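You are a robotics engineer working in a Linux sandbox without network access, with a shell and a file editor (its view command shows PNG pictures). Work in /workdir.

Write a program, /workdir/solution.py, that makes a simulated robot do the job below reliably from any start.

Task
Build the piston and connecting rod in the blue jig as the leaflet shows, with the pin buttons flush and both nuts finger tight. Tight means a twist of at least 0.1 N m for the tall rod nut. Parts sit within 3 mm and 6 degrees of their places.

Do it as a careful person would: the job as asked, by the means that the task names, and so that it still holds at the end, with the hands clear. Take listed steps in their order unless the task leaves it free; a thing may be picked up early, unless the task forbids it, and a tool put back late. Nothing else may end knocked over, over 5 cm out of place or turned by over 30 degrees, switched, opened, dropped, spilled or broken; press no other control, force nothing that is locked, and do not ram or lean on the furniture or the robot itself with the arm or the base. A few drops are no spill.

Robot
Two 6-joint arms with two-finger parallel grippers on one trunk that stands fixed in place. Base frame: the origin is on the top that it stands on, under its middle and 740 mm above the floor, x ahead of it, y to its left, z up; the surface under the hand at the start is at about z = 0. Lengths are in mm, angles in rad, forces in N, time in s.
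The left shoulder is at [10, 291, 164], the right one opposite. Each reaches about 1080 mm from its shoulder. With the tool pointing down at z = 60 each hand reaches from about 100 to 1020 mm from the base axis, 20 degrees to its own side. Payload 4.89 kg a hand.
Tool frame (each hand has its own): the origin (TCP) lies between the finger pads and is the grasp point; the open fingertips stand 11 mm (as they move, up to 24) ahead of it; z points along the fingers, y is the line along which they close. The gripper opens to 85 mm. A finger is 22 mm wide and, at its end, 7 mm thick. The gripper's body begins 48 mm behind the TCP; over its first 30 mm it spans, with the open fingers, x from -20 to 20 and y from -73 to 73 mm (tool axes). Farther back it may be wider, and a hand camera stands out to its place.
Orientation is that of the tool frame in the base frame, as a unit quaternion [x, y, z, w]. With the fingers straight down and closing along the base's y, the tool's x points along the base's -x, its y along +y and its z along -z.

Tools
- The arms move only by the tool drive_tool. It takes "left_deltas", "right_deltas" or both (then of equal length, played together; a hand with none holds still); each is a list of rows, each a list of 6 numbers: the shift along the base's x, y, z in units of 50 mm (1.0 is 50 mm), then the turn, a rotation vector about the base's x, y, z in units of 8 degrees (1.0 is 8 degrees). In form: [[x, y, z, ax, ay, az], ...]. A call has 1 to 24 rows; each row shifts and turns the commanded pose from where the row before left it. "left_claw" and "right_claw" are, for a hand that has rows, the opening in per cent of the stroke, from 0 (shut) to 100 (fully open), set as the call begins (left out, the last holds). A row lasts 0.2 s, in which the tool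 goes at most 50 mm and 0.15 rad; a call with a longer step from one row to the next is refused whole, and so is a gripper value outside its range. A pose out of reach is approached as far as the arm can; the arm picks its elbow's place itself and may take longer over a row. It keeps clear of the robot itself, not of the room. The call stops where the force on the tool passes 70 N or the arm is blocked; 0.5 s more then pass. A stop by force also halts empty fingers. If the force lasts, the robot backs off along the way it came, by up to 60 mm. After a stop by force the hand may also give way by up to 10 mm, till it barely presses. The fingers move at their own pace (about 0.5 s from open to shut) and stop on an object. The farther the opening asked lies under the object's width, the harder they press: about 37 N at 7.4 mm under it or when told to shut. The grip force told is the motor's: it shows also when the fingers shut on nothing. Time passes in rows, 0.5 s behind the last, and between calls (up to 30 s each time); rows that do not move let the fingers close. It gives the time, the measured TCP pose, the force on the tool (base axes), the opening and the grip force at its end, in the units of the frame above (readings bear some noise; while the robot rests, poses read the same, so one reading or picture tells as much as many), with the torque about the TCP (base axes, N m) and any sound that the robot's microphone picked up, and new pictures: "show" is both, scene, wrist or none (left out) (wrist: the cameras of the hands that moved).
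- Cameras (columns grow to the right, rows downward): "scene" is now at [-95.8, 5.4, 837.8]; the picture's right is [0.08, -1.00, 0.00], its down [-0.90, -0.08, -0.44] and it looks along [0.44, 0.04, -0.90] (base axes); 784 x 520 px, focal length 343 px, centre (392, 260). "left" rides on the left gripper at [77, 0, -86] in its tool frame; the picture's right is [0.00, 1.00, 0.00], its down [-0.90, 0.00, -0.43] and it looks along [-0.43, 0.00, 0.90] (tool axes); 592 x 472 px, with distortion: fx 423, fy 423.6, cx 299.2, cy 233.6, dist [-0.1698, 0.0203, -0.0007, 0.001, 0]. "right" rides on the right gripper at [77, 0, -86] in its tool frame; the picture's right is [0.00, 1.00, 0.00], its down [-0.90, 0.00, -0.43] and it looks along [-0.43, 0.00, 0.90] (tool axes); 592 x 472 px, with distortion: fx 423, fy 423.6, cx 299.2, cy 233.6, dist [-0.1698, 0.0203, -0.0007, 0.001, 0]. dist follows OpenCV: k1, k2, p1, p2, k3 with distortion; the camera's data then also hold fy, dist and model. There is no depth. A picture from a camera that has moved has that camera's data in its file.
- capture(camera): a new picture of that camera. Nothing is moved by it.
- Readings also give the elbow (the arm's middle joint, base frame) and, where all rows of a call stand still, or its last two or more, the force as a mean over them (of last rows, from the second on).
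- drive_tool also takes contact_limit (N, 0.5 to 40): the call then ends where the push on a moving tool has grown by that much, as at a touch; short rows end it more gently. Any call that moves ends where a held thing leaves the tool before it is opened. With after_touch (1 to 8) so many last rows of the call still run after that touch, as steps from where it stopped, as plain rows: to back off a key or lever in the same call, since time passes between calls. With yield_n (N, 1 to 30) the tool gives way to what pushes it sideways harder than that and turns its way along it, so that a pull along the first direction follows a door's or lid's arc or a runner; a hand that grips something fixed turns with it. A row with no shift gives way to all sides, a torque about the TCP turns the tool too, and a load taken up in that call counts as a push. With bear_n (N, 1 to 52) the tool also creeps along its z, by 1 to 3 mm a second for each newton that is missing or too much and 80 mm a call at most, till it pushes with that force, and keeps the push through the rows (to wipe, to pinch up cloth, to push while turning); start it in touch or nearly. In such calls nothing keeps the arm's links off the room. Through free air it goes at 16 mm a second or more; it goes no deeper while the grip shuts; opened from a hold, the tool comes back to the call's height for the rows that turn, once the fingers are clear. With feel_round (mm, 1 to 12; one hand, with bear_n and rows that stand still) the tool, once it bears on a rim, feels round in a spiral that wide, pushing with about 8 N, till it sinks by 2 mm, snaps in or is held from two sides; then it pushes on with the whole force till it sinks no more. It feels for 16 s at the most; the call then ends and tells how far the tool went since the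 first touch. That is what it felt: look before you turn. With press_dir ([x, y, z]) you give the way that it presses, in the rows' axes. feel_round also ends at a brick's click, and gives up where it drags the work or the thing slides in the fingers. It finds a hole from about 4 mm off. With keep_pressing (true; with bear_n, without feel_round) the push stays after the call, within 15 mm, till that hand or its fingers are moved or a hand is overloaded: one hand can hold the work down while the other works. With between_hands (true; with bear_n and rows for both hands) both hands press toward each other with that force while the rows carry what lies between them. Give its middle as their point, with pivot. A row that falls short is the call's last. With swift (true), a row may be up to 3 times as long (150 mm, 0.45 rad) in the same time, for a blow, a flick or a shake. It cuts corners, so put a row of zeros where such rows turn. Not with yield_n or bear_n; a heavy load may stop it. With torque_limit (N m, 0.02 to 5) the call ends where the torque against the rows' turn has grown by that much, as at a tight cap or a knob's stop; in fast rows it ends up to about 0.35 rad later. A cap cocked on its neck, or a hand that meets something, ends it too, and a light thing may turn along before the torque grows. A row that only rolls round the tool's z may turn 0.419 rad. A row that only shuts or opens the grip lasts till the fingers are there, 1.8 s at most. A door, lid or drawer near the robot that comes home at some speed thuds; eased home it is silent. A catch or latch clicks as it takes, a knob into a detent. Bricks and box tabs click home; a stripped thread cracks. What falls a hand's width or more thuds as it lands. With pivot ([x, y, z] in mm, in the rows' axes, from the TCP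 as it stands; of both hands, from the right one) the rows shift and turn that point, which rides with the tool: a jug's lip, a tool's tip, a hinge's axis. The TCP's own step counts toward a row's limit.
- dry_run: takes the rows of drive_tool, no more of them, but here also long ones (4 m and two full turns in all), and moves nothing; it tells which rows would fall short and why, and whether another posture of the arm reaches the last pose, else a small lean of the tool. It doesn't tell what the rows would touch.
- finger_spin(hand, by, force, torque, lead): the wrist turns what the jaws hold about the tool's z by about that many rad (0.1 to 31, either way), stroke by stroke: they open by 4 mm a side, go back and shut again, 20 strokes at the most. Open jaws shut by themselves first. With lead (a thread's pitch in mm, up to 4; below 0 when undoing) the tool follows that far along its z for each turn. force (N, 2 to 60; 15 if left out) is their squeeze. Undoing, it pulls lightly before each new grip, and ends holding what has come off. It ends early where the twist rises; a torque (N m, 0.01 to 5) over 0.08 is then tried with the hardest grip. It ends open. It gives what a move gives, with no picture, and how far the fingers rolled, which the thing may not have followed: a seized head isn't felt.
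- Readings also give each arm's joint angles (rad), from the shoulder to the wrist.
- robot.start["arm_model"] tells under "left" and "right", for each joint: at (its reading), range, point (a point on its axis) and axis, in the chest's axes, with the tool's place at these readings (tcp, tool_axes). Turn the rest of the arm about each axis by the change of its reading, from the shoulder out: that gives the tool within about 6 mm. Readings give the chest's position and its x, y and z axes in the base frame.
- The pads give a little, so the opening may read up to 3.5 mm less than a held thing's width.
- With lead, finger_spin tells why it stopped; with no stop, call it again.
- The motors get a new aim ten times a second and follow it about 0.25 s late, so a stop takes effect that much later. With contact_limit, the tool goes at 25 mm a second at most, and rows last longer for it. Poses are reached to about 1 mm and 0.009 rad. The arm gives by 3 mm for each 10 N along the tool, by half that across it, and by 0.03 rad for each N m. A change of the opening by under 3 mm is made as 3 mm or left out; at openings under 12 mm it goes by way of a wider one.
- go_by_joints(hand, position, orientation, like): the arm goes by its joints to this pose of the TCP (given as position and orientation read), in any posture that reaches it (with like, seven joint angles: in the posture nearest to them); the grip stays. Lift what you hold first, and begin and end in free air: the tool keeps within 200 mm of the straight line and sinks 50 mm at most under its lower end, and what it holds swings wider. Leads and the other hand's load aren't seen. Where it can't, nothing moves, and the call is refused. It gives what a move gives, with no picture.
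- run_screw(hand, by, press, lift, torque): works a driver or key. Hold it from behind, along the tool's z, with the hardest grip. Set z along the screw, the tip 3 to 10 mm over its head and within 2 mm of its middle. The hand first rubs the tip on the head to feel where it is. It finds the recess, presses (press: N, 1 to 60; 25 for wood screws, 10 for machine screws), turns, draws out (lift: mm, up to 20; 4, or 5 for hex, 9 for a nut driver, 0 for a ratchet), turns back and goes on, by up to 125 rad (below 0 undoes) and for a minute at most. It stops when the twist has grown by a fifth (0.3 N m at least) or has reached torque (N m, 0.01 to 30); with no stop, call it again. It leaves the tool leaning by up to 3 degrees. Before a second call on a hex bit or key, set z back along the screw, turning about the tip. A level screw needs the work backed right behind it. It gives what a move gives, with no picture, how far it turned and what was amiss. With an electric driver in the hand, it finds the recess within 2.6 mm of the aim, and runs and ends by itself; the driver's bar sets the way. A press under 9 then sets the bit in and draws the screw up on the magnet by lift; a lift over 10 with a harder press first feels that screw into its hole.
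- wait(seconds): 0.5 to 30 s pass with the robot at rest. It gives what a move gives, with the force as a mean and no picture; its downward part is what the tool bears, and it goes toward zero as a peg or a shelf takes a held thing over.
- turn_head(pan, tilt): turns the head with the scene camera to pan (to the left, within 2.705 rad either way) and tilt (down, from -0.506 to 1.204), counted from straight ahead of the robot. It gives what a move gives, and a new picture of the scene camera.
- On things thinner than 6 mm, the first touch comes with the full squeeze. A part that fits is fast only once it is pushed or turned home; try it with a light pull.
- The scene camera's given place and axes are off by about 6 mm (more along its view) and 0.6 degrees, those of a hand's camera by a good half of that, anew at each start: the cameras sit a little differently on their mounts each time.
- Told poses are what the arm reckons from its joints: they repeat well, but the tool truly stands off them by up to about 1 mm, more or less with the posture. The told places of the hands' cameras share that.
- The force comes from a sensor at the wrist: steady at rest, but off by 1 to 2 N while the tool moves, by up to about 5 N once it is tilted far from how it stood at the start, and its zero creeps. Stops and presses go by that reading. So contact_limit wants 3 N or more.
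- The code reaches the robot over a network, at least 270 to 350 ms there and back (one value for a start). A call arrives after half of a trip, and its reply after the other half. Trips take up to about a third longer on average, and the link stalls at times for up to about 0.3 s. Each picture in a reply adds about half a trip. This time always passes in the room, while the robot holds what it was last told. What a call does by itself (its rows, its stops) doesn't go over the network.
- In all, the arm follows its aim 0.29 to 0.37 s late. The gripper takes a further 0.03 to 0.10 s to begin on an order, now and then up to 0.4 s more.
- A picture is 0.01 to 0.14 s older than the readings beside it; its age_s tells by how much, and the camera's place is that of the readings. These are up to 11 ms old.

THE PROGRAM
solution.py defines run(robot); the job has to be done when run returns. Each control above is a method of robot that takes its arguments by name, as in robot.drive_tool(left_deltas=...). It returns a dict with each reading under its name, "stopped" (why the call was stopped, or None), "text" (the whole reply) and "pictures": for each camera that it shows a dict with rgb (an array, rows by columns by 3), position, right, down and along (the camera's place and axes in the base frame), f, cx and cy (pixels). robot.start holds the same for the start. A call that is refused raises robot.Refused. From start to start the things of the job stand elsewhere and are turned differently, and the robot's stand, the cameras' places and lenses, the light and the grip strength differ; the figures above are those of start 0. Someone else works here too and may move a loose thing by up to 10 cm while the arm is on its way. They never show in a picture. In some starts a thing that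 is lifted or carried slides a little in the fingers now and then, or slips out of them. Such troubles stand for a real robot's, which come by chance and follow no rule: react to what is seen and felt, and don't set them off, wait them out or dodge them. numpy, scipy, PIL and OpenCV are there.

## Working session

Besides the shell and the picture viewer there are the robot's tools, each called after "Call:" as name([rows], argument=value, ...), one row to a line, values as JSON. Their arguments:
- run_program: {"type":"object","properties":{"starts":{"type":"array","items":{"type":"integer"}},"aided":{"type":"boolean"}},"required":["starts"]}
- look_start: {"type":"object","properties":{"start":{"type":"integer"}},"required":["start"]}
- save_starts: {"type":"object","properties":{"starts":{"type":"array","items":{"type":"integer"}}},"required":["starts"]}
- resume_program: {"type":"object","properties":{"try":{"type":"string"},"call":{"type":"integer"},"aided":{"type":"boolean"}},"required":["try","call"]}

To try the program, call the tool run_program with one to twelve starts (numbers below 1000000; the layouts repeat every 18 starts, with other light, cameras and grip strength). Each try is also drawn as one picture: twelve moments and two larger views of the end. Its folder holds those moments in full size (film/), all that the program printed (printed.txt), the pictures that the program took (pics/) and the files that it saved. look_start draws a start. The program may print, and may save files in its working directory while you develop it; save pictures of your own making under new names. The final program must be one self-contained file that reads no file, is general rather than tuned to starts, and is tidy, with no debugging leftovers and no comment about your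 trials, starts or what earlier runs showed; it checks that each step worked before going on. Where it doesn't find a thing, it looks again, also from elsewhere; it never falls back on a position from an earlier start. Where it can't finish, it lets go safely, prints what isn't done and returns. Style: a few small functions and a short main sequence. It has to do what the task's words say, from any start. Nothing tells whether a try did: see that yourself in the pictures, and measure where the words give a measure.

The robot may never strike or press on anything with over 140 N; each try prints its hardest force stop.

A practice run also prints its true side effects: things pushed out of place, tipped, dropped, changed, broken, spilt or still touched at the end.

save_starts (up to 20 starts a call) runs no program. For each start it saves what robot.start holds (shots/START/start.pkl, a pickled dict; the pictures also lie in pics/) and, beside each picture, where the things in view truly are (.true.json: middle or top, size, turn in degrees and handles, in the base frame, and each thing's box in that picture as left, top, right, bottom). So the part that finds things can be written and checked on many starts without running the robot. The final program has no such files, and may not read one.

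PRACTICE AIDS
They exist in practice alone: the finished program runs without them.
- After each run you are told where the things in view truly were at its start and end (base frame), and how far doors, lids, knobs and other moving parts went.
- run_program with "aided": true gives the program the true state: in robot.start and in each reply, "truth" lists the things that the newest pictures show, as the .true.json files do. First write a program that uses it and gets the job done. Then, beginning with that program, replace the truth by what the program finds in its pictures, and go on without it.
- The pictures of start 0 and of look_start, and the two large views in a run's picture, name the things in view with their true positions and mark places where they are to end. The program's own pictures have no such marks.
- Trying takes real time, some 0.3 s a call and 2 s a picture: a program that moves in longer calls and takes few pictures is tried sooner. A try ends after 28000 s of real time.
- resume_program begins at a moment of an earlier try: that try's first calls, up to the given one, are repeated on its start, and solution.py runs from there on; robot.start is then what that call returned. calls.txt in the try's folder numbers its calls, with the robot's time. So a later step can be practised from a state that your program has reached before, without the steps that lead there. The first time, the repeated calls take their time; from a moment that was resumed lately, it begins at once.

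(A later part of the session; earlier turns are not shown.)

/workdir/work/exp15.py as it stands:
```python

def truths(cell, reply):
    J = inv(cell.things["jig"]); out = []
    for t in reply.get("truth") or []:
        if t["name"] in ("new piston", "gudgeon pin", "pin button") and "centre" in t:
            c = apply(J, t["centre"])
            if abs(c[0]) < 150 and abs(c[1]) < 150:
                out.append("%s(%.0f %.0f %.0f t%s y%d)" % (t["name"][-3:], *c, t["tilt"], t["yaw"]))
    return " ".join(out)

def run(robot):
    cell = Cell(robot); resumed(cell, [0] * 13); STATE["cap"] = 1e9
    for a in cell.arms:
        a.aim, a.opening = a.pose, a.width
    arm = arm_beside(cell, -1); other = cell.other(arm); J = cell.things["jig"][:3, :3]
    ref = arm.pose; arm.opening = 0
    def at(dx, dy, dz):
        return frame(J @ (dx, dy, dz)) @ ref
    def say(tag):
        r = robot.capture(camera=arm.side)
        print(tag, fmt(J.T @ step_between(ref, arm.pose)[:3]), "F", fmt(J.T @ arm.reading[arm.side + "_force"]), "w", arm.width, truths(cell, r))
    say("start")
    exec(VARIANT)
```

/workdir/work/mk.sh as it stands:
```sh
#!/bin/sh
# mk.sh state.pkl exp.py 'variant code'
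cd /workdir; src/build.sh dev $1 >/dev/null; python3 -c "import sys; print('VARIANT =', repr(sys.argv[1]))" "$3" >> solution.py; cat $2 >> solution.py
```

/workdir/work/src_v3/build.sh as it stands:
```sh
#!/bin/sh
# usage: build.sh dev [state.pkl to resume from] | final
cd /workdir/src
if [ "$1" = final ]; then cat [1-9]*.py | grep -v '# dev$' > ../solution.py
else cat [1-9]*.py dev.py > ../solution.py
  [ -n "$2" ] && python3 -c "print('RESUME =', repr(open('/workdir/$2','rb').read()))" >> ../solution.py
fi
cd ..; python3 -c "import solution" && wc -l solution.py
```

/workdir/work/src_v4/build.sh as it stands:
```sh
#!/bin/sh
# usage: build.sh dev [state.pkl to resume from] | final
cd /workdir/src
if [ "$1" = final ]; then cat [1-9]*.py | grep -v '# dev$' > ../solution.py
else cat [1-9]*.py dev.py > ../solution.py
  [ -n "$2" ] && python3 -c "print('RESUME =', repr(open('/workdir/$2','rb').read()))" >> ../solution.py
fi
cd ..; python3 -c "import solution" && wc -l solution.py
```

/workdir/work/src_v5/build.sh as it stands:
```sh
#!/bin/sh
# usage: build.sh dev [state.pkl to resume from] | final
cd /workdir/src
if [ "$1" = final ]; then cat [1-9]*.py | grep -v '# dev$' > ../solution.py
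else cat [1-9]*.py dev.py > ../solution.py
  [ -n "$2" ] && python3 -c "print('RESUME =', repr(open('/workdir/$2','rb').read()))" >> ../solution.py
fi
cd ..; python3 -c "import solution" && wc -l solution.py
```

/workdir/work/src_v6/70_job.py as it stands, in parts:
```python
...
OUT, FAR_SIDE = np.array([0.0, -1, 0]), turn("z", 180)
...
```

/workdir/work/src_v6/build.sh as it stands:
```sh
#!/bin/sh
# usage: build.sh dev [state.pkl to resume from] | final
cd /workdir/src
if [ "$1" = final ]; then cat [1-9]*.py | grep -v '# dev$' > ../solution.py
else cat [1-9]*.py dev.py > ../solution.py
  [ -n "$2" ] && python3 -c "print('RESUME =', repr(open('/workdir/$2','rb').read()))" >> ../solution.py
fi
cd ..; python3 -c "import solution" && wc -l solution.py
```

Call:
resume_program(try="027_start67", call=145, aided=true)

```text
start 67: the program ran to its end; ended at 344 s after 12 calls; force stops 0; side effects: pr piston is still touched; picture: runs/028_start67/film.png
truly, at the start (base frame, mm): new piston middle [408.0, 177.0, 24.0], turned 22.0 degrees; connecting rod middle [256.0, 237.0, 80.0], turned -96.0 degrees; gudgeon pin middle [276.0, 383.0, 38.0], turned -85.0 degrees; bearing shell middle [316.0, -159.0, 32.0], turned -93.0 degrees; crankpin gauge middle [320.0, -100.0, 44.0], turned -93.0 degrees; bearing shell middle [314.0, -214.0, 24.0], turned -93.0 degrees; rod cap middle [257.0, -287.0, 18.0], turned 82.0 degrees; tall rod nut middle [183.0, 154.0, 8.0], turned 3.0 degrees; tall rod nut middle [297.0, 153.0, 8.0], turned 95.0 degrees; leaflet middle [607.0, 33.0, 133.0], turned -77.0 degrees; bearing board middle [272.0, -152.0, 24.0], turned -93.0 degrees; rod rack middle [256.0, 237.0, 51.0], turned -96.0 degrees
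truly, at the end (base frame, mm): new piston middle [272.0, 81.0, 60.0], turned 91.0 degrees; connecting rod middle [272.0, 80.0, 117.0], turned -89.0 degrees; gudgeon pin middle [272.0, 80.0, 63.0], turned 91.0 degrees; pin button middle [268.0, 151.0, 6.0], turned -29.0 degrees; crankpin gauge middle [320.0, -100.0, 44.0], turned -93.0 degrees; rod cap middle [257.0, -287.0, 18.0], turned 82.0 degrees; tall rod nut middle [183.0, 154.0, 8.0], turned 3.0 degrees; tall rod nut middle [297.0, 153.0, 8.0], turned 95.0 degrees; rod rack middle [256.0, 237.0, 51.0], turned -96.0 degrees; bearing board middle [272.0, -152.0, 24.0], turned -93.0 degrees; pin board middle [303.0, 386.0, 24.0], turned -85.0 degrees; leaflet middle [607.0, 33.0, 133.0], turned -77.0 degrees
start (0.00 0.00 0.00) F (0.00 0.30 -0.40) w 14.0 ton(-1 -1 61 t1 y91) pin(-1 -2 63 t4 y91) ton(0 -50 64 t88 y-29)
fed (-0.25 25.9 -0.30) F (-0.00 -0.80 -0.70) w 14.0 ton(-1 0 60 t1 y91) pin(-1 0 63 t5 y91) ton(0 -24 64 t88 y-32)
back (-0.35 25.7 -0.20) F (-0.30 -0.30 -0.50) w 14.0 ton(-1 -1 60 t0 y91) pin(-1 0 63 t6 y91) ton(0 -24 64 t88 y-32)
12 (-0.25 24.9 -0.40) F (0.10 -0.00 -0.50) w 12.4 ton(-1 -1 60 t0 y91) pin(-1 0 63 t5 y91) ton(3 -71 6 t74 y-29)
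17 (-0.25 24.9 -0.40) F (-0.20 0.10 -0.70) w 17.3 ton(-1 -1 60 t0 y91) pin(-1 0 63 t5 y91) ton(3 -71 6 t74 y-29)
22 (-0.25 24.9 -0.50) F (-0.30 0.30 -0.60) w 22.3 ton(-1 -1 60 t0 y91) pin(-1 0 63 t5 y91) ton(3 -71 6 t74 y-29)
```

```bash
cd /workdir; ls runs/028_start67/pics | head -20; python3 - <<'EOF'
import glob,cv2,numpy as np
fs=sorted(glob.glob('/workdir/runs/028_start67/pics/*left.png'))
ims=[cv2.resize(cv2.imread(f)[::-1,::-1][90:330,170:420],None,fx=2.4,fy=2.4,interpolation=cv2.INTER_CUBIC) for f in fs[-6:]]
cv2.imwrite('/workdir/work/m.png',np.vstack([np.hstack(ims[:2]),np.hstack([ims[3],ims[5]])]))
EOF
```

```text
179_left.json
179_left.png
182_left.json
182_left.png
184_left.json
184_left.png
186_left.json
186_left.png
188_left.json
188_left.png
190_left.json
190_left.png
```

View /workdir/work/m.png

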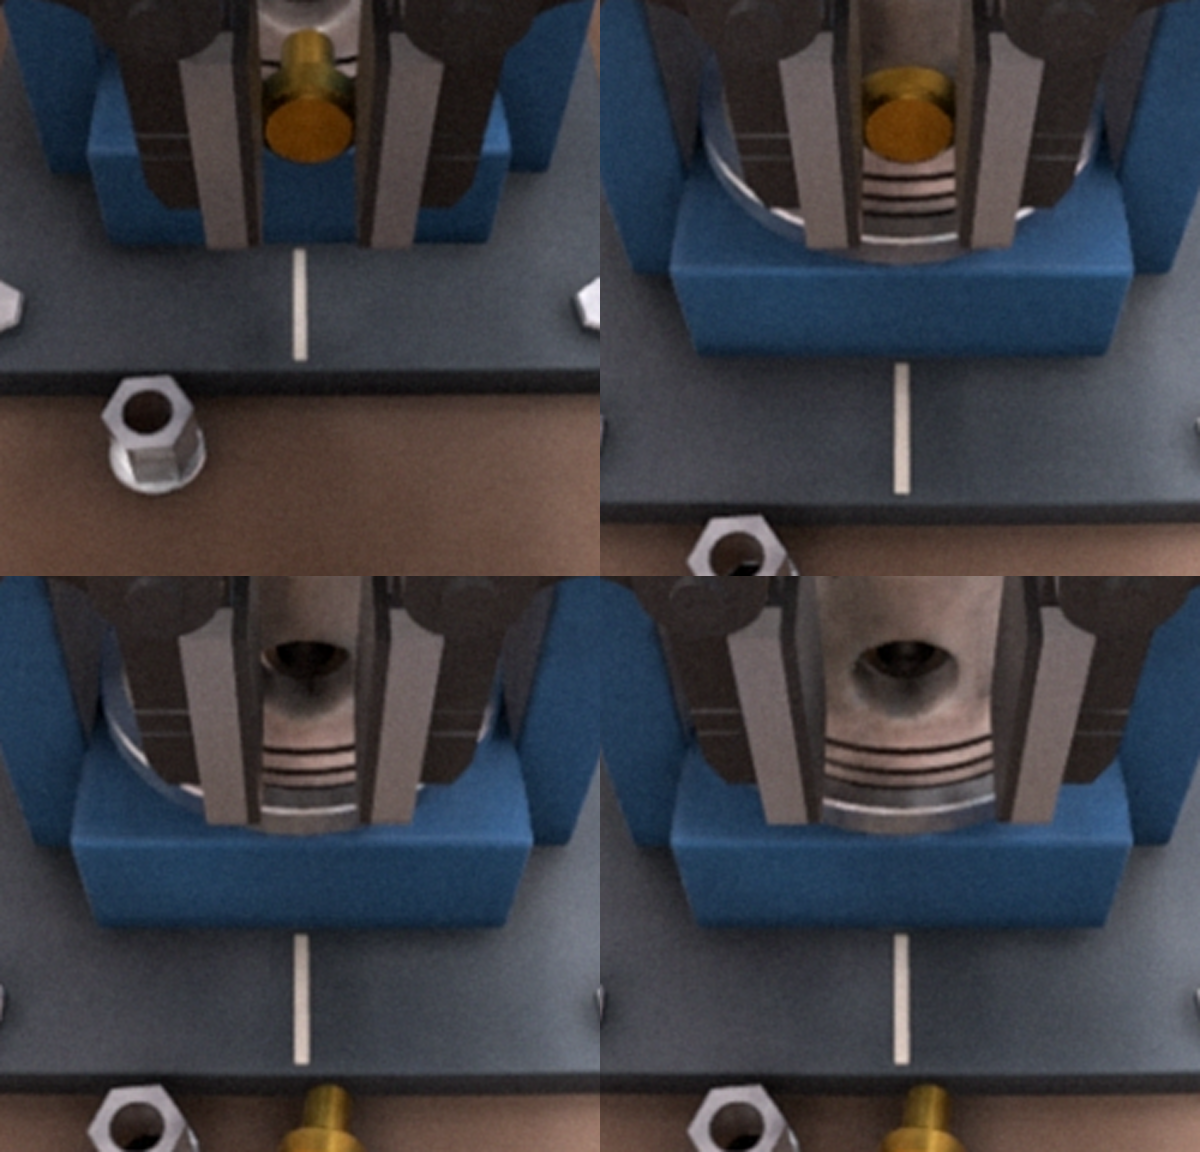

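```bash
cd /workdir; echo 0 > work/counter; work/mk.sh runs/027_start67/state09.pkl work/exp15.py '
k=int(open("/workdir/work/counter").read()); open("/workdir/work/counter","w").write(str(k+1))
arm.glide([at(0,34,0)],2,contact_limit=7)
dy,dz=[(0,0),(0,-1),(0,-2),(0,-3)][k]
if k: arm.glide([frame(J@(0,dy,dz))@arm.aim])
say((dy,dz))
arm.set_jaws(22); say("22")
'
```

```text
(no output)
```

Call:
resume_program(try="027_start67", call=145, aided=true)

```text
start 67: the program ran to its end; ended at 338 s after 6 calls; force stops 0; side effects: pr piston is still touched; picture: runs/029_start67/film.png
truly, at the start (base frame, mm): new piston middle [408.0, 177.0, 24.0], turned 22.0 degrees; connecting rod middle [256.0, 237.0, 80.0], turned -96.0 degrees; gudgeon pin middle [276.0, 383.0, 38.0], turned -85.0 degrees; bearing shell middle [316.0, -159.0, 32.0], turned -93.0 degrees; crankpin gauge middle [320.0, -100.0, 44.0], turned -93.0 degrees; bearing shell middle [314.0, -214.0, 24.0], turned -93.0 degrees; rod cap middle [257.0, -287.0, 18.0], turned 82.0 degrees; tall rod nut middle [183.0, 154.0, 8.0], turned 3.0 degrees; tall rod nut middle [297.0, 153.0, 8.0], turned 95.0 degrees; leaflet middle [607.0, 33.0, 133.0], turned -77.0 degrees; bearing board middle [272.0, -152.0, 24.0], turned -93.0 degrees; rod rack middle [256.0, 237.0, 51.0], turned -96.0 degrees
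truly, at the end (base frame, mm): new piston middle [272.0, 81.0, 60.0], turned 88.0 degrees; connecting rod middle [272.0, 80.0, 117.0], turned -90.0 degrees; gudgeon pin middle [272.0, 80.0, 63.0], turned 89.0 degrees; pin button middle [232.0, 183.0, 6.0], turned -138.0 degrees; crankpin gauge middle [320.0, -100.0, 44.0], turned -93.0 degrees; rod cap middle [257.0, -287.0, 18.0], turned 82.0 degrees; tall rod nut middle [183.0, 154.0, 8.0], turned 3.0 degrees; tall rod nut middle [297.0, 153.0, 8.0], turned 95.0 degrees; rod rack middle [256.0, 237.0, 51.0], turned -96.0 degrees; bearing board middle [272.0, -152.0, 24.0], turned -93.0 degrees; pin board middle [303.0, 386.0, 24.0], turned -85.0 degrees; leaflet middle [607.0, 33.0, 133.0], turned -77.0 degrees
start (0.00 0.00 0.00) F (0.00 0.30 -0.40) w 14.0 ton(-1 -1 61 t1 y91) pin(-1 -2 63 t4 y91) ton(0 -50 64 t88 y-29)
(0, 0) (-0.25 26.1 -0.30) F (-0.40 -1.2 -0.40) w 14.0 ton(-1 0 61 t1 y91) pin(-1 0 63 t5 y91) ton(0 -24 63 t88 y-34)
22 (-0.15 25.9 0.30) F (-0.00 -0.70 -0.30) w 22.3 ton(-1 -1 60 t0 y88) pin(-1 0 63 t5 y89) ton(39 -103 6 t74 y-138)
```

Call:
resume_program(try="027_start67", call=145, aided=true)

```text
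start 67: the program ran to its end; ended at 339 s after 7 calls; force stops 0; side effects: pr piston is still touched; picture: runs/030_start67/film.png
truly, at the start (base frame, mm): new piston middle [408.0, 177.0, 24.0], turned 22.0 degrees; connecting rod middle [256.0, 237.0, 80.0], turned -96.0 degrees; gudgeon pin middle [276.0, 383.0, 38.0], turned -85.0 degrees; bearing shell middle [316.0, -159.0, 32.0], turned -93.0 degrees; crankpin gauge middle [320.0, -100.0, 44.0], turned -93.0 degrees; bearing shell middle [314.0, -214.0, 24.0], turned -93.0 degrees; rod cap middle [257.0, -287.0, 18.0], turned 82.0 degrees; tall rod nut middle [183.0, 154.0, 8.0], turned 3.0 degrees; tall rod nut middle [297.0, 153.0, 8.0], turned 95.0 degrees; leaflet middle [607.0, 33.0, 133.0], turned -77.0 degrees; bearing board middle [272.0, -152.0, 24.0], turned -93.0 degrees; rod rack middle [256.0, 237.0, 51.0], turned -96.0 degrees
truly, at the end (base frame, mm): new piston middle [272.0, 81.0, 60.0], turned 90.0 degrees; connecting rod middle [272.0, 80.0, 117.0], turned -89.0 degrees; gudgeon pin middle [272.0, 80.0, 63.0], turned 90.0 degrees; pin button middle [272.0, 107.0, 62.0], turned 38.0 degrees; crankpin gauge middle [320.0, -100.0, 44.0], turned -93.0 degrees; rod cap middle [257.0, -287.0, 18.0], turned 82.0 degrees; tall rod nut middle [183.0, 154.0, 8.0], turned 3.0 degrees; tall rod nut middle [297.0, 153.0, 8.0], turned 95.0 degrees; rod rack middle [256.0, 237.0, 51.0], turned -96.0 degrees; bearing board middle [272.0, -152.0, 24.0], turned -93.0 degrees; pin board middle [303.0, 386.0, 24.0], turned -85.0 degrees; leaflet middle [607.0, 33.0, 133.0], turned -77.0 degrees
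start (0.00 0.00 0.00) F (0.00 0.30 -0.40) w 14.0 ton(-1 -1 61 t1 y91) pin(-1 -2 63 t4 y91) ton(0 -50 64 t88 y-29)
(0, -1) (-0.25 26.0 -0.30) F (-0.10 -1.2 -0.30) w 14.0 ton(-1 0 60 t1 y91) pin(-1 0 63 t5 y91) ton(0 -24 64 t88 y-34)
22 (-0.25 26.0 -0.30) F (0.20 -0.40 -0.10) w 22.3 ton(-1 -1 60 t0 y90) pin(-1 0 63 t4 y90) ton(-1 -27 62 t101 y38)
```

Call:
resume_program(try="027_start67", call=145, aided=true)

```text
start 67: the program ran to its end; ended at 339 s after 7 calls; force stops 0; side effects: pr piston is still touched; picture: runs/031_start67/film.png
truly, at the start (base frame, mm): new piston middle [408.0, 177.0, 24.0], turned 22.0 degrees; connecting rod middle [256.0, 237.0, 80.0], turned -96.0 degrees; gudgeon pin middle [276.0, 383.0, 38.0], turned -85.0 degrees; bearing shell middle [316.0, -159.0, 32.0], turned -93.0 degrees; crankpin gauge middle [320.0, -100.0, 44.0], turned -93.0 degrees; bearing shell middle [314.0, -214.0, 24.0], turned -93.0 degrees; rod cap middle [257.0, -287.0, 18.0], turned 82.0 degrees; tall rod nut middle [183.0, 154.0, 8.0], turned 3.0 degrees; tall rod nut middle [297.0, 153.0, 8.0], turned 95.0 degrees; leaflet middle [607.0, 33.0, 133.0], turned -77.0 degrees; bearing board middle [272.0, -152.0, 24.0], turned -93.0 degrees; rod rack middle [256.0, 237.0, 51.0], turned -96.0 degrees
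truly, at the end (base frame, mm): new piston middle [272.0, 81.0, 60.0], turned 89.0 degrees; connecting rod middle [272.0, 80.0, 117.0], turned -90.0 degrees; gudgeon pin middle [272.0, 80.0, 63.0], turned 89.0 degrees; pin button middle [277.0, 180.0, 6.0], turned -64.0 degrees; crankpin gauge middle [320.0, -100.0, 44.0], turned -93.0 degrees; rod cap middle [257.0, -287.0, 18.0], turned 82.0 degrees; tall rod nut middle [183.0, 154.0, 8.0], turned 3.0 degrees; tall rod nut middle [297.0, 153.0, 8.0], turned 95.0 degrees; rod rack middle [256.0, 237.0, 51.0], turned -96.0 degrees; bearing board middle [272.0, -152.0, 24.0], turned -93.0 degrees; pin board middle [303.0, 386.0, 24.0], turned -85.0 degrees; leaflet middle [607.0, 33.0, 133.0], turned -77.0 degrees
start (0.00 0.00 0.00) F (0.00 0.30 -0.40) w 14.0 ton(-1 -1 61 t1 y91) pin(-1 -2 63 t4 y91) ton(0 -50 64 t88 y-29)
(0, -2) (-0.25 25.9 -1.4) F (-0.40 -0.60 0.00) w 14.0 ton(-1 0 60 t1 y91) pin(-1 0 63 t5 y91) ton(0 -24 63 t88 y-34)
22 (-0.25 25.9 -1.5) F (-0.10 -0.30 -0.30) w 22.3 ton(-1 -1 60 t0 y89) pin(-1 0 63 t6 y89) ton(-6 -100 6 t74 y-64)
```

```bash
cd /workdir
grep -A12 "take first button" runs/027_start61/log.txt | cut -c1-170 | tail -14; awk '$1>334 && $1<352' runs/027_start61/moves.txt | cut -c1-170;  awk '$1>315 && $1<330' runs/027_start58/moves.txt | cut -c1-170; python3 work/dv.py 027_start61 26,27 -s 2 -r 110 -c 2 -z 10; cp work/m.png work/m1.png;  grep "pic 2[4-9]" runs/027_start58/log.txt
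```

```text
 331.2 take first button left [-10.2 -4.5 17.7 | -111.0 114.9 -37.7] 28 8.50 (30.0 23.5)
 331.2 pic 25 left
 331.2 confirm pin board [0.1 0.9 -0.1 | -0.0 0.0 -0.3] 0.72
 331.2 confirm first button [-0.1 0.1 -0.0 | 0.0 0.0 0.1] 0.53
 343.2 pic 26 left TRUE-belief (0.35 -1.2 0.21) tilt 94 yaw 174.00
 343.2 draw out [-0.9 -5.4 0.9 | 0.0 -0.0 1.7] (-0.50 -0.30 0.80)
 351.0 pic 27 left TRUE-belief (-1.7 -0.55 -0.89) tilt 73 yaw 140.00
 351.0 in hand first button (-1.2 -0.55 0.12 -0.10 0.45 -0.31) -> (-0.23 0.13 3.9) 0.60
 351.0 SETBACK the first button has slid too far in the fingers
 351.0 SETBACK there is nowhere to put the first button
 351.0 SETBACK there is nowhere to put the first button
 351.0 SETBACK there is nowhere to put the first button
 351.0 SETBACK there is nowhere to put the first button
 335.8 left n9 [257.0 348.0 54.4 | -87.3 -131.6 33.2] miss (0.61 -0.41 -0.23 0.00 0.05 0.00) F (-0.70 -0.10 1.5) w 28.5 {'contact_limit': 9}  BORE pis -1.1 pin -0.1
 336.9 left n1 [257.1 348.1 54.4 | -87.3 -131.6 33.2] miss (0.71 -0.31 -0.23 0.00 0.05 0.00) F (-0.50 0.20 1.1) w 28.5   BORE pis -1.1 pin -0.1
 338.0 left n1 [257.1 348.1 54.4 | -87.3 -131.6 33.2] miss (0.71 -0.31 -0.23 0.00 0.05 0.00) F (-0.20 0.00 1.4) w 28.5   BORE pis -1.1 pin -0.1
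 339.1 left n1 [255.8 349.3 54.3 | -87.3 -131.6 33.2] miss (-0.59 0.89 -0.33 0.00 0.05 0.00) F (-0.60 -0.40 1.0) w 28.5   BORE pis -1.1 pin -0.1
 340.4 left n1 [255.9 349.3 54.2 | -87.3 -131.6 33.2] miss (-0.20 0.44 -0.27 0.00 0.03 0.00) F (-0.50 -0.50 1.1) w 13.7   BORE pis -1.1 pin -0.1
 343.2 left n9 [247.9 364.8 54.3 | -87.3 -131.6 33.2] miss (-0.25 -0.48 -0.03 0.00 0.01 0.00) F (-0.50 -0.30 0.80) w 13.7 {'contact_limit': 20}  BORE pis -1.1 pin -0.1
 346.9 left n2 [247.9 364.5 140.1 | -87.3 -131.6 33.2] miss (-0.25 -0.78 0.15 0.00 0.01 0.00) F (-0.70 -0.40 -0.50) w 13.7   BORE pis -1.1 pin -0.1
 351.0 left n16 [216.0 133.5 54.4 | -164.9 -44.1 -34.3] miss (0.42 0.28 0.47 -0.17 -0.07 -0.09) F (0.70 0.00 -0.30) w 13.7   BORE pis -1.1 pin -0.1
 317.6 left n9 [308.3 286.6 54.5 | 112.5 128.6 -11.7] miss (-0.14 -0.32 -0.35 -0.22 0.10 -0.27) F (-0.80 -0.20 1.2) w 28.1 {'contact_limit': 9}  BORE pis -2.2 pin -3.2
 319.0 left n1 [308.3 286.7 54.5 | 112.3 128.8 -11.7] miss (-0.14 -0.22 -0.35 -0.22 0.12 -0.10) F (-0.50 -0.60 1.8) w 13.9   BORE pis -2.2 pin -3.2
 321.7 left n9 [306.0 304.1 54.5 | 112.3 128.8 -11.7] miss (0.13 -0.53 -0.17 -0.11 0.06 -0.05) F (0.30 -0.70 1.4) w 13.9 {'contact_limit': 20}  BORE pis -2.2 pin -3.2
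 325.1 left n9 [303.8 322.8 54.3 | 112.2 128.6 -11.8] miss (1.1 0.44 0.63 -0.35 -0.04 -0.05) F (-0.30 -2.1 3.2) w 13.9 {'contact_limit': 20}  BORE pis -2.2 pin -3.2
 328.7 left n10 [309.7 286.4 54.4 | 112.5 128.6 -11.7] miss (1.3 -0.41 -0.27 -0.11 0.04 -0.21) F (0.10 0.20 0.60) w 13.9 {'contact_limit': 20}  BORE pis -2.2 pin -3.2
 255.4 pic 24 left TRUE-belief (-0.46 3.8 1.1) tilt 0 yaw -90.00
 311.7 pic 25 left
 321.7 pic 26 left TRUE-belief (-0.45 3.5 1.2) tilt 95 yaw 28.00
 325.1 pic 27 left TRUE-belief (-1.3 4.3 1.4) tilt 95 yaw 29.00
 347.2 pic 28 left fbutton(312 269 38 t96)
 352.4 pic 29 left fbutton(312 269 38 t96)
```

View /workdir/work/m1.png

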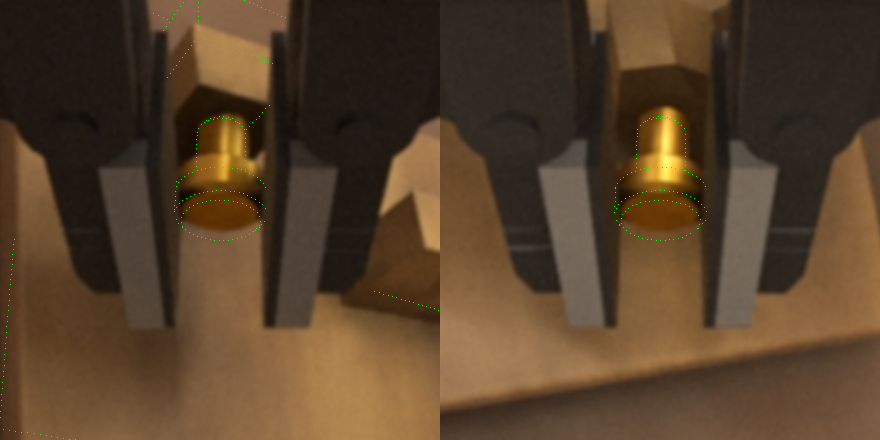

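```bash
cd /workdir && wc -l src/*.py && cat src/70_job.py
```

```text
  174 src/10_geometry.py
  127 src/20_models.py
  177 src/25_robot.py
  151 src/30_vision.py
  245 src/35_search.py
  244 src/40_arms.py
  113 src/50_find.py
  155 src/60_plan.py
  472 src/70_job.py
   58 src/90_main.py
   94 src/dev.py
 2010 total


# ---------------------------------------------------------------- taking and putting

OUT, FAR_SIDE = np.array([0.0, -1, 0]), turn("z", 180)
NUT_DROP, THREAD_PITCH = 5.9, 1.25

# Where each part is let go, in the jig's frame, and the way from there to where it sets out.
SEATS = {
    "piston": (shift(z=JIG_FLOOR), 122 * UP),
    "rod": (shift(z=SPLIT_LEVEL), 107 * UP),
    "pin": (shift(0, -21, PIN_LEVEL + 0.8), 42 * OUT),
    "first button": (shift(0, -32.5, PIN_LEVEL + 0.8), 26 * OUT),
    "second button": (FAR_SIDE @ shift(0, -32.5, PIN_LEVEL + 0.8), -26 * OUT),
    "lower shell": (shift(z=SPLIT_LEVEL), 70 * UP),
    "gauge": (shift(z=SPLIT_LEVEL), 62 * UP),
    "upper shell": (shift(z=SPLIT_LEVEL) @ turn("y", 180), 46 * UP),
    "cap": (shift(z=SPLIT_LEVEL), 46 * UP),
    "first nut": (shift(STUD_X, 0, SPLIT_LEVEL + STUD_TOP - NUT_DROP) @ turn("z", 30), 19 * UP),
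    "second nut": (shift(-STUD_X, 0, SPLIT_LEVEL + STUD_TOP - NUT_DROP) @ turn("z", 30), 19 * UP),
}
IN_THE_BORE = ("pin", "first button", "second button")
# How much farther along that way a part sits than where it is let go, at the least and at the most.
FARTHER = {"pin": (0, 26), "button": (6, 7), "nut": (0, 8)}
PECKS = [(0, 0)] + arc(1.5, 90, 390, 6) + arc(3, 90, 360, 4)


def goal_of(cell, name):
    jig, (seat, way) = cell.things["jig"], SEATS[name]
    return Goal(jig @ seat, jig[:3, :3] @ way, ["piston"] if name in IN_THE_BORE else ["jig"] + cell.built, 0)


def sits_at(name, pose, goal):
    kind, way, limits = kind_of(name), unit(goal.way), (4, 12) if name in IN_THE_BORE else (2.5, 5)
    seat = frame(way * -np.clip((goal.pose - pose)[:3, 3] @ way, *FARTHER.get(kind, (0, 0)))) @ goal.pose
    for same in SYMMETRIES[kind]:
        step = step_between(np.eye(4), inv(seat @ same) @ pose)
        if kind in ROUND_ABOUT:
            step[3 + ROUND_ABOUT[kind]] = 0
        if norm(step[:3]) < limits[0] and norm(step[3:]) < limits[1]:
            return True
    return False


def confirm(cell, name, view):
    """Fits a part anew in a close view, by way of its holder if it is in one. Raises a setback if it is gone."""
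    for thing in ([KEPT[name][0]] if name in cell.kept else []) + [name]:
        shape, pose = cell.shape(thing), cell.things[thing]
        cover = cell.solid(without=[thing] + cell.parts_in(thing))
        if len(outline(view, shape.at(pose), cover)[0]) < 25:
            continue
        spread = (0.7, 0.7, 0.2, 0.01, 0.01, 1.5) if thing in cell.kept else (3, 3, 0.3, 0.01, 0.01, 6)
        pose, quality = refit(shape, pose, [view], spread, cover, level_pivot(shape, pose), LEVEL, 5)
        note("confirm", thing, inv(cell.things[thing]) @ pose, quality)  # dev
        if quality < 0.33:
            cell.forget(thing)
            raise Setback(f"the {thing} is not where it was")
        cell.place(thing, pose)


def post_of(cell, name):
    """The board in whose post a button still sits, else None."""
    return KEPT[name][0] if kind_of(name) == "button" and name in cell.kept else None


def draw_out(cell, arm, board):
    """Draws the held button out of its post, with a wiggle if the light board is seen to come along."""
    name, start, shape = arm.holds, arm.aim, cell.shape(board)
    for wiggle in (0, 1):
        was = cell.things[board]
        arm.move([frame(was[:3, :3] @ (0, -2 * k, wiggle * (-1) ** k)) @ arm.aim for k in range(1, 10)], contact_limit=20)
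        cover = cell.solid(without=[board] + cell.parts_in(board))
        cell.place(board, refit(shape, was, [cell.look(arm)], FLAT, cover, level_pivot(shape, was), LEVEL, 20)[0])
        note("draw out", inv(was) @ cell.things[board], arm.reading[arm.side + "_force"])  # dev
        if apart(was, cell.things[board])[0] < 6:
            return
    arm.move([start], 4, contact_limit=20)
    arm.holds, arm.exit = None, start @ shift(z=-HOVER)
    cell.kept.append(name)
    cell.forget(board)
    raise Setback(f"the {name} sticks in its post")


def take(cell, name, goals, arms, least=0.3):
    """Picks a part up so that it can go to one of the goals. Gives the arm, or None if there is no such grasp."""
    board = post_of(cell, name)
    way_out = frame(18 * cell.things[board][:3, :3] @ OUT if board else 15 * UP)
    for arm, grasp, goal in islice(plans(cell, name, goals, arms, least), 30):
        tool, end = cell.things[name] @ grasp.pose, goal.pose @ grasp.pose
        free = way_out @ tool
        then = [tool, free, raised(free, 280), frame(goal.way) @ end, end]
        if travel(cell, arm, tool @ shift(z=-HOVER), grasp.opening, then):
            break
    else:
        return None
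    note("take", name, arm.side, grasp.pose, grasp.opening, grasp.cost, tilts([cell.things[name], goal.pose], [grasp], 180).ravel())  # dev
    arm.exit = arm.aim
    confirm(cell, name, cell.look(arm))
    tool = cell.things[name] @ grasp.pose
    cell.forget(name)
    arm.settle(tool @ shift(z=-HOVER))
    if not arm.glide([tool], 5, contact_limit=9):
        arm.settle(tool)
    if apart(arm.pose, tool)[0] > 2.5:
        raise Setback(f"the fingers are held up on their way to the {name}")
    arm.set_jaws(0)
    if abs(arm.width - grasp.width) > 2.4:
        arm.set_jaws(grasp.opening)
        raise Setback(f"the fingers missed the {name}")
    arm.holds, arm.grip, arm.exit = name, grasp.pose, None
    if board:
        draw_out(cell, arm, board)
    else:
        arm.move([way_out @ tool], 4, contact_limit=20)
    return arm


def check_hold(cell, arm):
    """Raises a setback if the part has left the fingers."""
    if arm.holds is not None and arm.width < 5:
        name, arm.holds = arm.holds, None
        cell.last_seen[name] = arm.pose @ inv(arm.grip)
        raise Setback(f"the {name} slipped out of the fingers")


def grip_seen(cell, arm, view):
    """The grip on the held part as the hand's own camera shows it, for the part may have slid.

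    The picture tells little along the line of sight, so there the slide is taken to be downward."""
    shape, held, pivot = shape_of(arm.holds), view.tool @ inv(arm.grip), arm.grip @ shift(z=18)
    here, lower = (refit(shape, shift(z=-drop) @ held, [view], (1.5, 0.2, 1.5, 0.7, 3, 0.7), cell.solid(), pivot,
                         view.tool[:3, [0, 2]].T, 6) for drop in (0, 10))
    pose, quality = lower if lower[1] > here[1] + 0.07 else here
    was, now = apply(held, middle(shape)), apply(pose, middle(shape))
    sight, weights = unit(now - view.eye), np.array([4, 4, 0.04])
    depth = (was - now) * weights @ sight / (sight * weights @ sight + (arm.width / 60) ** 4)
    note("in hand", arm.holds, step_between(held @ pivot, pose @ pivot), "->", now + depth * sight - was, quality)  # dev
    return inv(frame(depth * sight) @ pose) @ view.tool if quality > 0.25 else arm.grip


def sighted(cell, view, guides, held=Shape()):
    """The shift from where the guides are known to be to where this view has them."""
    if not guides:
        return np.eye(4)
    error, quality = refit(cell.solid(guides), np.eye(4), [view], (1.5, 1.5, 0.3, 0.01, 0.01, 2.5),
                           cell.solid(without=guides) + held, frame(cell.things[guides[0]][:3, 3]), LEVEL, 3)
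    note("sighted", guides[0], inv(cell.things[guides[0]]) @ error @ cell.things[guides[0]], quality)  # dev
    return error if quality > 0.25 else np.eye(4)


def inspect(cell, arm, name, goal):
    """Notes where a part that was just let go is seen, or that it is not seen near its goal."""
    view, shape = cell.look(arm), shape_of(name)
    cell.forget(name)
    view.pose = inv(sighted(cell, view, goal.guides, shape.at(goal.pose))) @ view.pose
    pose, quality = fit(shape, goal.pose, [view], (1, 1, 1, 2, 2, 2), cell.solid(), pivot=frame(middle(shape)))
    note("inspect", name, inv(goal.pose) @ pose, quality)  # dev
    cell.last_seen[name] = goal.pose
    if quality > (0.3 if goal.guides else 0.48):
        cell.place(name, pose)


def feed(arm, end, way):
    """Feeds the held part against `way` till it stops, and a little to each side where that is short of the end.

    The longer this takes, the more it lets pass: on a lead-in, the part slides the rest by itself."""
    side = unit(np.cross(way, (0.01, 0.02, 1)))
    for count, aside in enumerate(np.array(PECKS) @ (side, np.cross(side, way))):
        start = frame(aside + way * ((arm.aim - end)[:3, 3] @ way)) @ end
        arm.glide([start, frame(aside - 8 * way) @ end], 2 + 2 * way[2], contact_limit=7)
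        note("feed", arm.holds, aside, (arm.pose - end)[:3, 3] @ way, arm.reading[arm.side + "_force"], bore(arm.reading))  # dev
        if (arm.pose - end)[:3, 3] @ way < 2.2 + 0.3 * count or arm.width < 5:
            return True
        arm.glide([frame(3 * way) @ arm.aim])
    return False


def insert(cell, arm, goal):
    """Lines the held part up by sight and brings it to its goal. Tells whether it got there."""
    for _ in range(2):
        check_hold(cell, arm)
        view = cell.look(arm)
        arm.grip = grip_seen(cell, arm, view)
        if putting_cost(cell.room(arm, None), goal, arm.grip, arm.width, -1.5) == np.inf:
            raise Setback(f"the {arm.holds} has slid too far in the fingers")
        end = sighted(cell, view, goal.guides, shape_of(arm.holds).at(view.tool @ inv(arm.grip))) @ goal.pose @ arm.grip
        end = disturbed(cell, end, unit(goal.way), goal)  # dev
        arm.exit = frame(goal.way) @ end
        arm.settle(arm.exit)
        if not goal.guides:
            arm.glide([shift(z=-10) @ end], 4, contact_limit=7)
        if not goal.guides or feed(arm, end, unit(goal.way)):
            check_hold(cell, arm)
            return True
        arm.back_off()
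    note("does not go in")  # dev
    return False


def thread_pin(arm, other, way):
    """Has the other hand push the pin over the stem of the held button, which else tips out when it is let go."""
    arm.glide([frame(way) @ arm.aim])
    other.glide([frame(4 * way) @ other.aim], 1.5, contact_limit=9)
    note("thread", arm.reading[arm.side + "_force"], other.reading[other.side + "_force"], bore(other.reading))  # dev
    other.glide([frame(-way) @ other.aim])


def put(cell, arm, goals):
    """Brings the held part to one of the goals and lets it go. Tells whether it did."""
    for goal in islice(placings(cell, arm, goals), 10):
        end = goal.pose @ arm.grip
        if travel(cell, arm, frame(goal.way) @ end, then=[end]):
            break
    else:
        return False
    if not insert(cell, arm, goal):
        return False
    if goal.guides and cell.other(arm).busy:
        thread_pin(arm, cell.other(arm), unit(goal.way))
    name, arm.holds, arm.exit = arm.holds, None, arm.aim @ shift(z=-HOVER)
    cell.last_seen[name] = goal.pose
    arm.set_jaws(arm.width + SPARE)
    arm.back_off()
    if goal.guides == ["piston"]:
        cell.place(name, frame(-6 * unit(goal.way)) @ goal.pose)
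    else:
        inspect(cell, arm, name, goal)
    return True


def know(cell, name):
    """Finds a part again if its place is not known."""
    if name not in cell.things and name in cell.kept:
        find(cell, KEPT[name][0], [])
    elif name not in cell.things:
        haunts = [cell.last_seen[name]] + [goal_of(cell, name).pose] * (name not in IN_THE_BORE)
        if name in KEPT and KEPT[name][0] in cell.things:
            haunts.append(cell.things[KEPT[name][0]] @ KEPT[name][1])
        find(cell, name, [], haunts)


def lost(cell, name):
    """Notes that a part is not where it was built in, and gives the setback for that."""
    cell.built.remove(name)
    cell.forget(name)
    return Setback(f"the {name} is not in its place")


def is_seated(cell, name):
    if name in cell.things and name not in cell.built and sits_at(name, cell.things[name], goal_of(cell, name)):
        cell.place(name, goal_of(cell, name).pose)
        cell.built.append(name)
    return name in cell.built


def fetch(cell, name, arms, prepare):
    """Picks a part up for its seat if one of the arms can, else in order to set it down where it can be taken better."""
    goal, arm = goal_of(cell, name), None
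    if any(plans(cell, name, [goal], arms)):
        prepare()
        arm = take(cell, name, [goal], arms)
    for least in (0.3, -1.5):
        if arm is None:
            recover(cell)
            arm = take(cell, name, spare_goals(cell, name, goal), cell.arms, least)
    if arm is None:
        cell.forget(name)
        raise Setback(f"the {name} cannot be taken")
    return arm


def set_aside(cell, arm):
    cell.other(arm).back_off()
    if not put(cell, arm, spare_goals(cell, arm.holds, goal_of(cell, arm.holds))):
        raise Setback(f"there is nowhere to put the {arm.holds}")


def install(cell, name, arms=None, prepare=lambda: None):
    """Brings a part to its seat, or else to where it can be taken better. Tells whether it is seated."""
    goal, arms = goal_of(cell, name), arms or cell.arms
    arm = next((arm for arm in cell.arms if arm.holds == name), None)
    if arm is None:
        know(cell, name)
        if is_seated(cell, name):
            return True
        arm = fetch(cell, name, arms, prepare)
    if arm in arms and any(placings(cell, arm, [goal])):
        prepare()
    if not (arm in arms and put(cell, arm, [goal])):
        set_aside(cell, arm)
    return is_seated(cell, name)


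# ---------------------------------------------------------------- pin and buttons

FLUSH, BUTTONS = 26.5, {-1: "first button", 1: "second button"}


def arm_beside(cell, side):
    """The arm on the jig's near side (-1), where the pin board is, or on its far side (1)."""
    return cell.arms[int(cell.things["jig"][1, 1] * side < 0)]


def mouth(cell, side):
    """The pose of a button that sits flush on this side."""
    return cell.things["jig"] @ turn("z", 90 + 90 * side) @ shift(0, -FLUSH, PIN_LEVEL)


def pushing_poses(opening, offsets, sink):
    """Yields a cost and the tool's pose at the bore's mouth, with the corners of the tips about `sink` inside."""
    for tilt, lean, flip, offset in product((15, 22, 30, 45), (0, -25, 25), (0, 180), offsets):
        corner = turn("y", lean) @ turn("x", 2 * tilt) @ shift(z=-sink) @ turn("x", -tilt) @ shift(offset, 0, -1)
        tool = corner @ turn("z", 90) @ DOWN @ shift(11, 0, -tip_reach(opening)) @ turn("z", flip)
        yield abs(tilt - 30) + abs(lean) + flip / 4, tool


def press(cell, side):
    """Pushes home what is in the bore on one side. The hand stays there.

    Over a button both fingertips come to rest on the rim; the bare pin is reached with the corner of one."""
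    def tool(style, gap):
        return mouth(cell, side) @ shift(y=-gap) @ style

    def tightness(style):
        return 4 * room.crowding([tool(style, gap) for gap in (34, 15, -2)], opening, 1)

    arm, button = arm_beside(cell, side), BUTTONS[side]
    if arm.busy:
        return
    room = cell.room(arm, without=IN_THE_BORE + ("piston",))
    opening, offsets, sink = (6, (0,), 0) if button in cell.built else (22, (-14.7, 14.7), 5.5)
    for _, style in cheapest(pushing_poses(opening, offsets, sink), tightness):
        if travel(cell, arm, tool(style, 34), opening, [tool(style, 0)]):
            break
    else:
        raise Setback(f"the {arm.side} hand cannot reach the bore")
    arm.exit, arm.busy = tool(style, 34), True
    arm.settle(arm.exit)
    for force in (7, 12, 18):
        arm.glide([tool(style, -3)], 2, contact_limit=force)
        proud = (inv(mouth(cell, side)) @ (tool(style, 0) - arm.pose))[1, 3]
        note("press", side, sink, style, proud, arm.reading[arm.side + "_force"], arm.reading["stopped"] is not None, bore(arm.reading))  # dev
        if proud < force / 3.5:
            return
    raise Setback("something stands out of the bore")


def fit_pin(cell):
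    if not install(cell, "pin"):
        return False
    press(cell, -1)
    cell.place("pin", cell.things["jig"] @ shift(z=PIN_LEVEL))
    arm_beside(cell, -1).back_off()
    return True


def button_seen(cell, side):
    """Whether a hand that has just pressed sees brass in the bore, from where it is or else from beside the jig."""
    arm, face = arm_beside(cell, side), mouth(cell, side)
    arm.set_jaws(40)
    return shows_brass(cell.look(arm), face) or any(
        shows_brass(view, face) for view in look_at(cell, face[:3, 3], 200, heading(face[:, 1]), 35))


def fit_button(cell, side):
    """The pin slides freely, so one hand holds against it while the other fits the button."""
    if not install(cell, BUTTONS[side], [arm_beside(cell, side)], lambda: press(cell, -side)):
        return False
    press(cell, -side)
    press(cell, side)
    for arm in cell.arms:
        arm.back_off()
    for side, name in BUTTONS.items():
        if name in cell.built:
            cell.place(name, mouth(cell, side))
            if not button_seen(cell, side):
                raise lost(cell, name)
    return True


def fit_buttons(cell):
    """Fits the buttons that are missing; if none is, it presses both flush again."""
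    missing = [side for side, name in BUTTONS.items() if name not in cell.built]
    return all(fit_button(cell, side) for side in missing or [1])


# ---------------------------------------------------------------- nuts

NUT_SEAT, TIP_LEVEL, NUT_OPENING, STROKE, TWIST = 171.7, 181.6, 17, 240, 0.17


def over(stud, yaw, level=TIP_LEVEL):
    """The tool's pose over a stud, with the fingertips at this level."""
    return frame((*stud[:2, 3], level), stud[:3, :3]) @ turn("z", yaw) @ DOWN @ shift(z=-tip_reach(13))


def roll(arm, stud, opening, start, end, levels):
    """Sets the jaws and rolls the hand about the stud, with the tips at one level before, two on the way, one after."""
    way = np.linspace((start, levels[1]), (end, levels[2]), 2 + int(abs(end - start) / 22))
    steps = [(start, levels[0])] * 2 + list(way) + [(end, levels[3])]
    return arm.drive([over(stud, *step) for step in steps], opening, **({} if opening else {"torque_limit": 0.3}))


def nut_height(cell, name, view, stud):
    """How far a nut stands over its seat."""
    seat = frame((*stud[:2, 3], NUT_SEAT))
    pose, quality = max((fit(SHAPES["nut"], seat @ shift(z=z) @ turn("z", yaw), [view], (0.3, 0.3, 1.5, 0.3, 0.3, 8),
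                             cell.solid(without=[name])) for z, yaw in product((0, 2.5, 5, 7.5), (0, 20, 40))),
                        key=lambda result: result[1])
    note("nut height", inv(seat) @ pose, quality)  # dev
    if quality < 0.3:
        raise lost(cell, name)
    cell.place(name, pose)
    return pose[2, 3] - NUT_SEAT


def hand_over(cell, name, stud):
    """Brings a hand over a nut so that it can roll through a whole stroke. Gives the arm and its yaw."""
    def unease(arm, yaw):
        middle_roll = abs(posture_of(arm.side, over(stud, yaw - STROKE / 2))[5])
        sweep = [over(stud, yaw - angle, 200) for angle in range(0, STROKE + 1, 40)]
        return middle_roll + rooms[arm].crowding(sweep, 25, -50) if middle_roll < 50 else np.inf

    rooms = {arm: cell.room(arm, without=[name]) for arm in cell.arms}
    starts = ((3 * effort(arm, stud[:3, 3]), arm, yaw) for arm in cell.arms for yaw in range(30, 360, 60))
    for _, arm, yaw in cheapest(starts, unease):
        if travel(cell, arm, over(stud, yaw, 222), 24, [over(stud, yaw - angle) for angle in (0, 120, 240)]):
            return arm, yaw
    raise Setback(f"no hand can turn the {name}")


def twist_tight(arm, start):
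    """Turns a nut by one flat at a time, or by two once it resists. Tells whether the twist was reached."""
    flats = 1
    for _ in range(12):
        arm.reading = spin = arm.robot.finger_spin(hand=arm.side, by=flats * np.pi / 3, force=20, torque=TWIST,
                                                   lead=THREAD_PITCH)
        arm.aim, arm.opening, flats = arm.pose, arm.width, min(int(spin.get("strokes", 1)), 2)
        note("spin", inv(start) @ arm.pose, repr(spin.get("strokes")), spin["text"].split("head pan")[-1][20:].replace("\n", "; "))  # dev
        arm.move([start])
        if "rose to the torque" in (spin["stopped"] or ""):
            return True
    return False


def tighten(cell, name):
    """Runs a nut down in long strokes, then twists it tight in short ones, which keep the fingers off the cap."""
    goal = goal_of(cell, name)
    arm, yaw = hand_over(cell, name, goal.pose @ turn("z", -30))
    view, guides = cell.look(arm), [part for part in goal.guides if part != name]
    stud = sighted(cell, view, guides, cell.solid([name])) @ goal.pose @ turn("z", -30)
    lead = THREAD_PITCH * STROKE / 360
    strokes = min(int((nut_height(cell, name, view, stud) - 0.4) / lead), 9)
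    low, top, high = TIP_LEVEL, TIP_LEVEL + lead, TIP_LEVEL + 6
    arm.exit = over(stud, yaw, 222)
    arm.settle(arm.exit)
    arm.set_jaws(NUT_OPENING + 1)
    arm.move([over(stud, yaw, top)], 5, contact_limit=9)
    for _ in range(strokes):
        if (roll(arm, stud, 0, yaw, yaw - STROKE, (top, top, low, low))
                or roll(arm, stud, NUT_OPENING, yaw - STROKE, yaw, (low, high, high, top))):
            raise Setback(f"the {name} binds")
    start = yaw - (yaw - 30) % 180
    roll(arm, stud, NUT_OPENING, yaw, start, (high, high, high, low))
    tight = twist_tight(arm, over(stud, start))
    arm.back_off()
    view = cell.look(arm)
    return nut_height(cell, name, view, sighted(cell, view, guides, cell.solid([name])) @ goal.pose) < 1.3 and tight


def fit_nut(cell, name):
    return install(cell, name) and tighten(cell, name)
```

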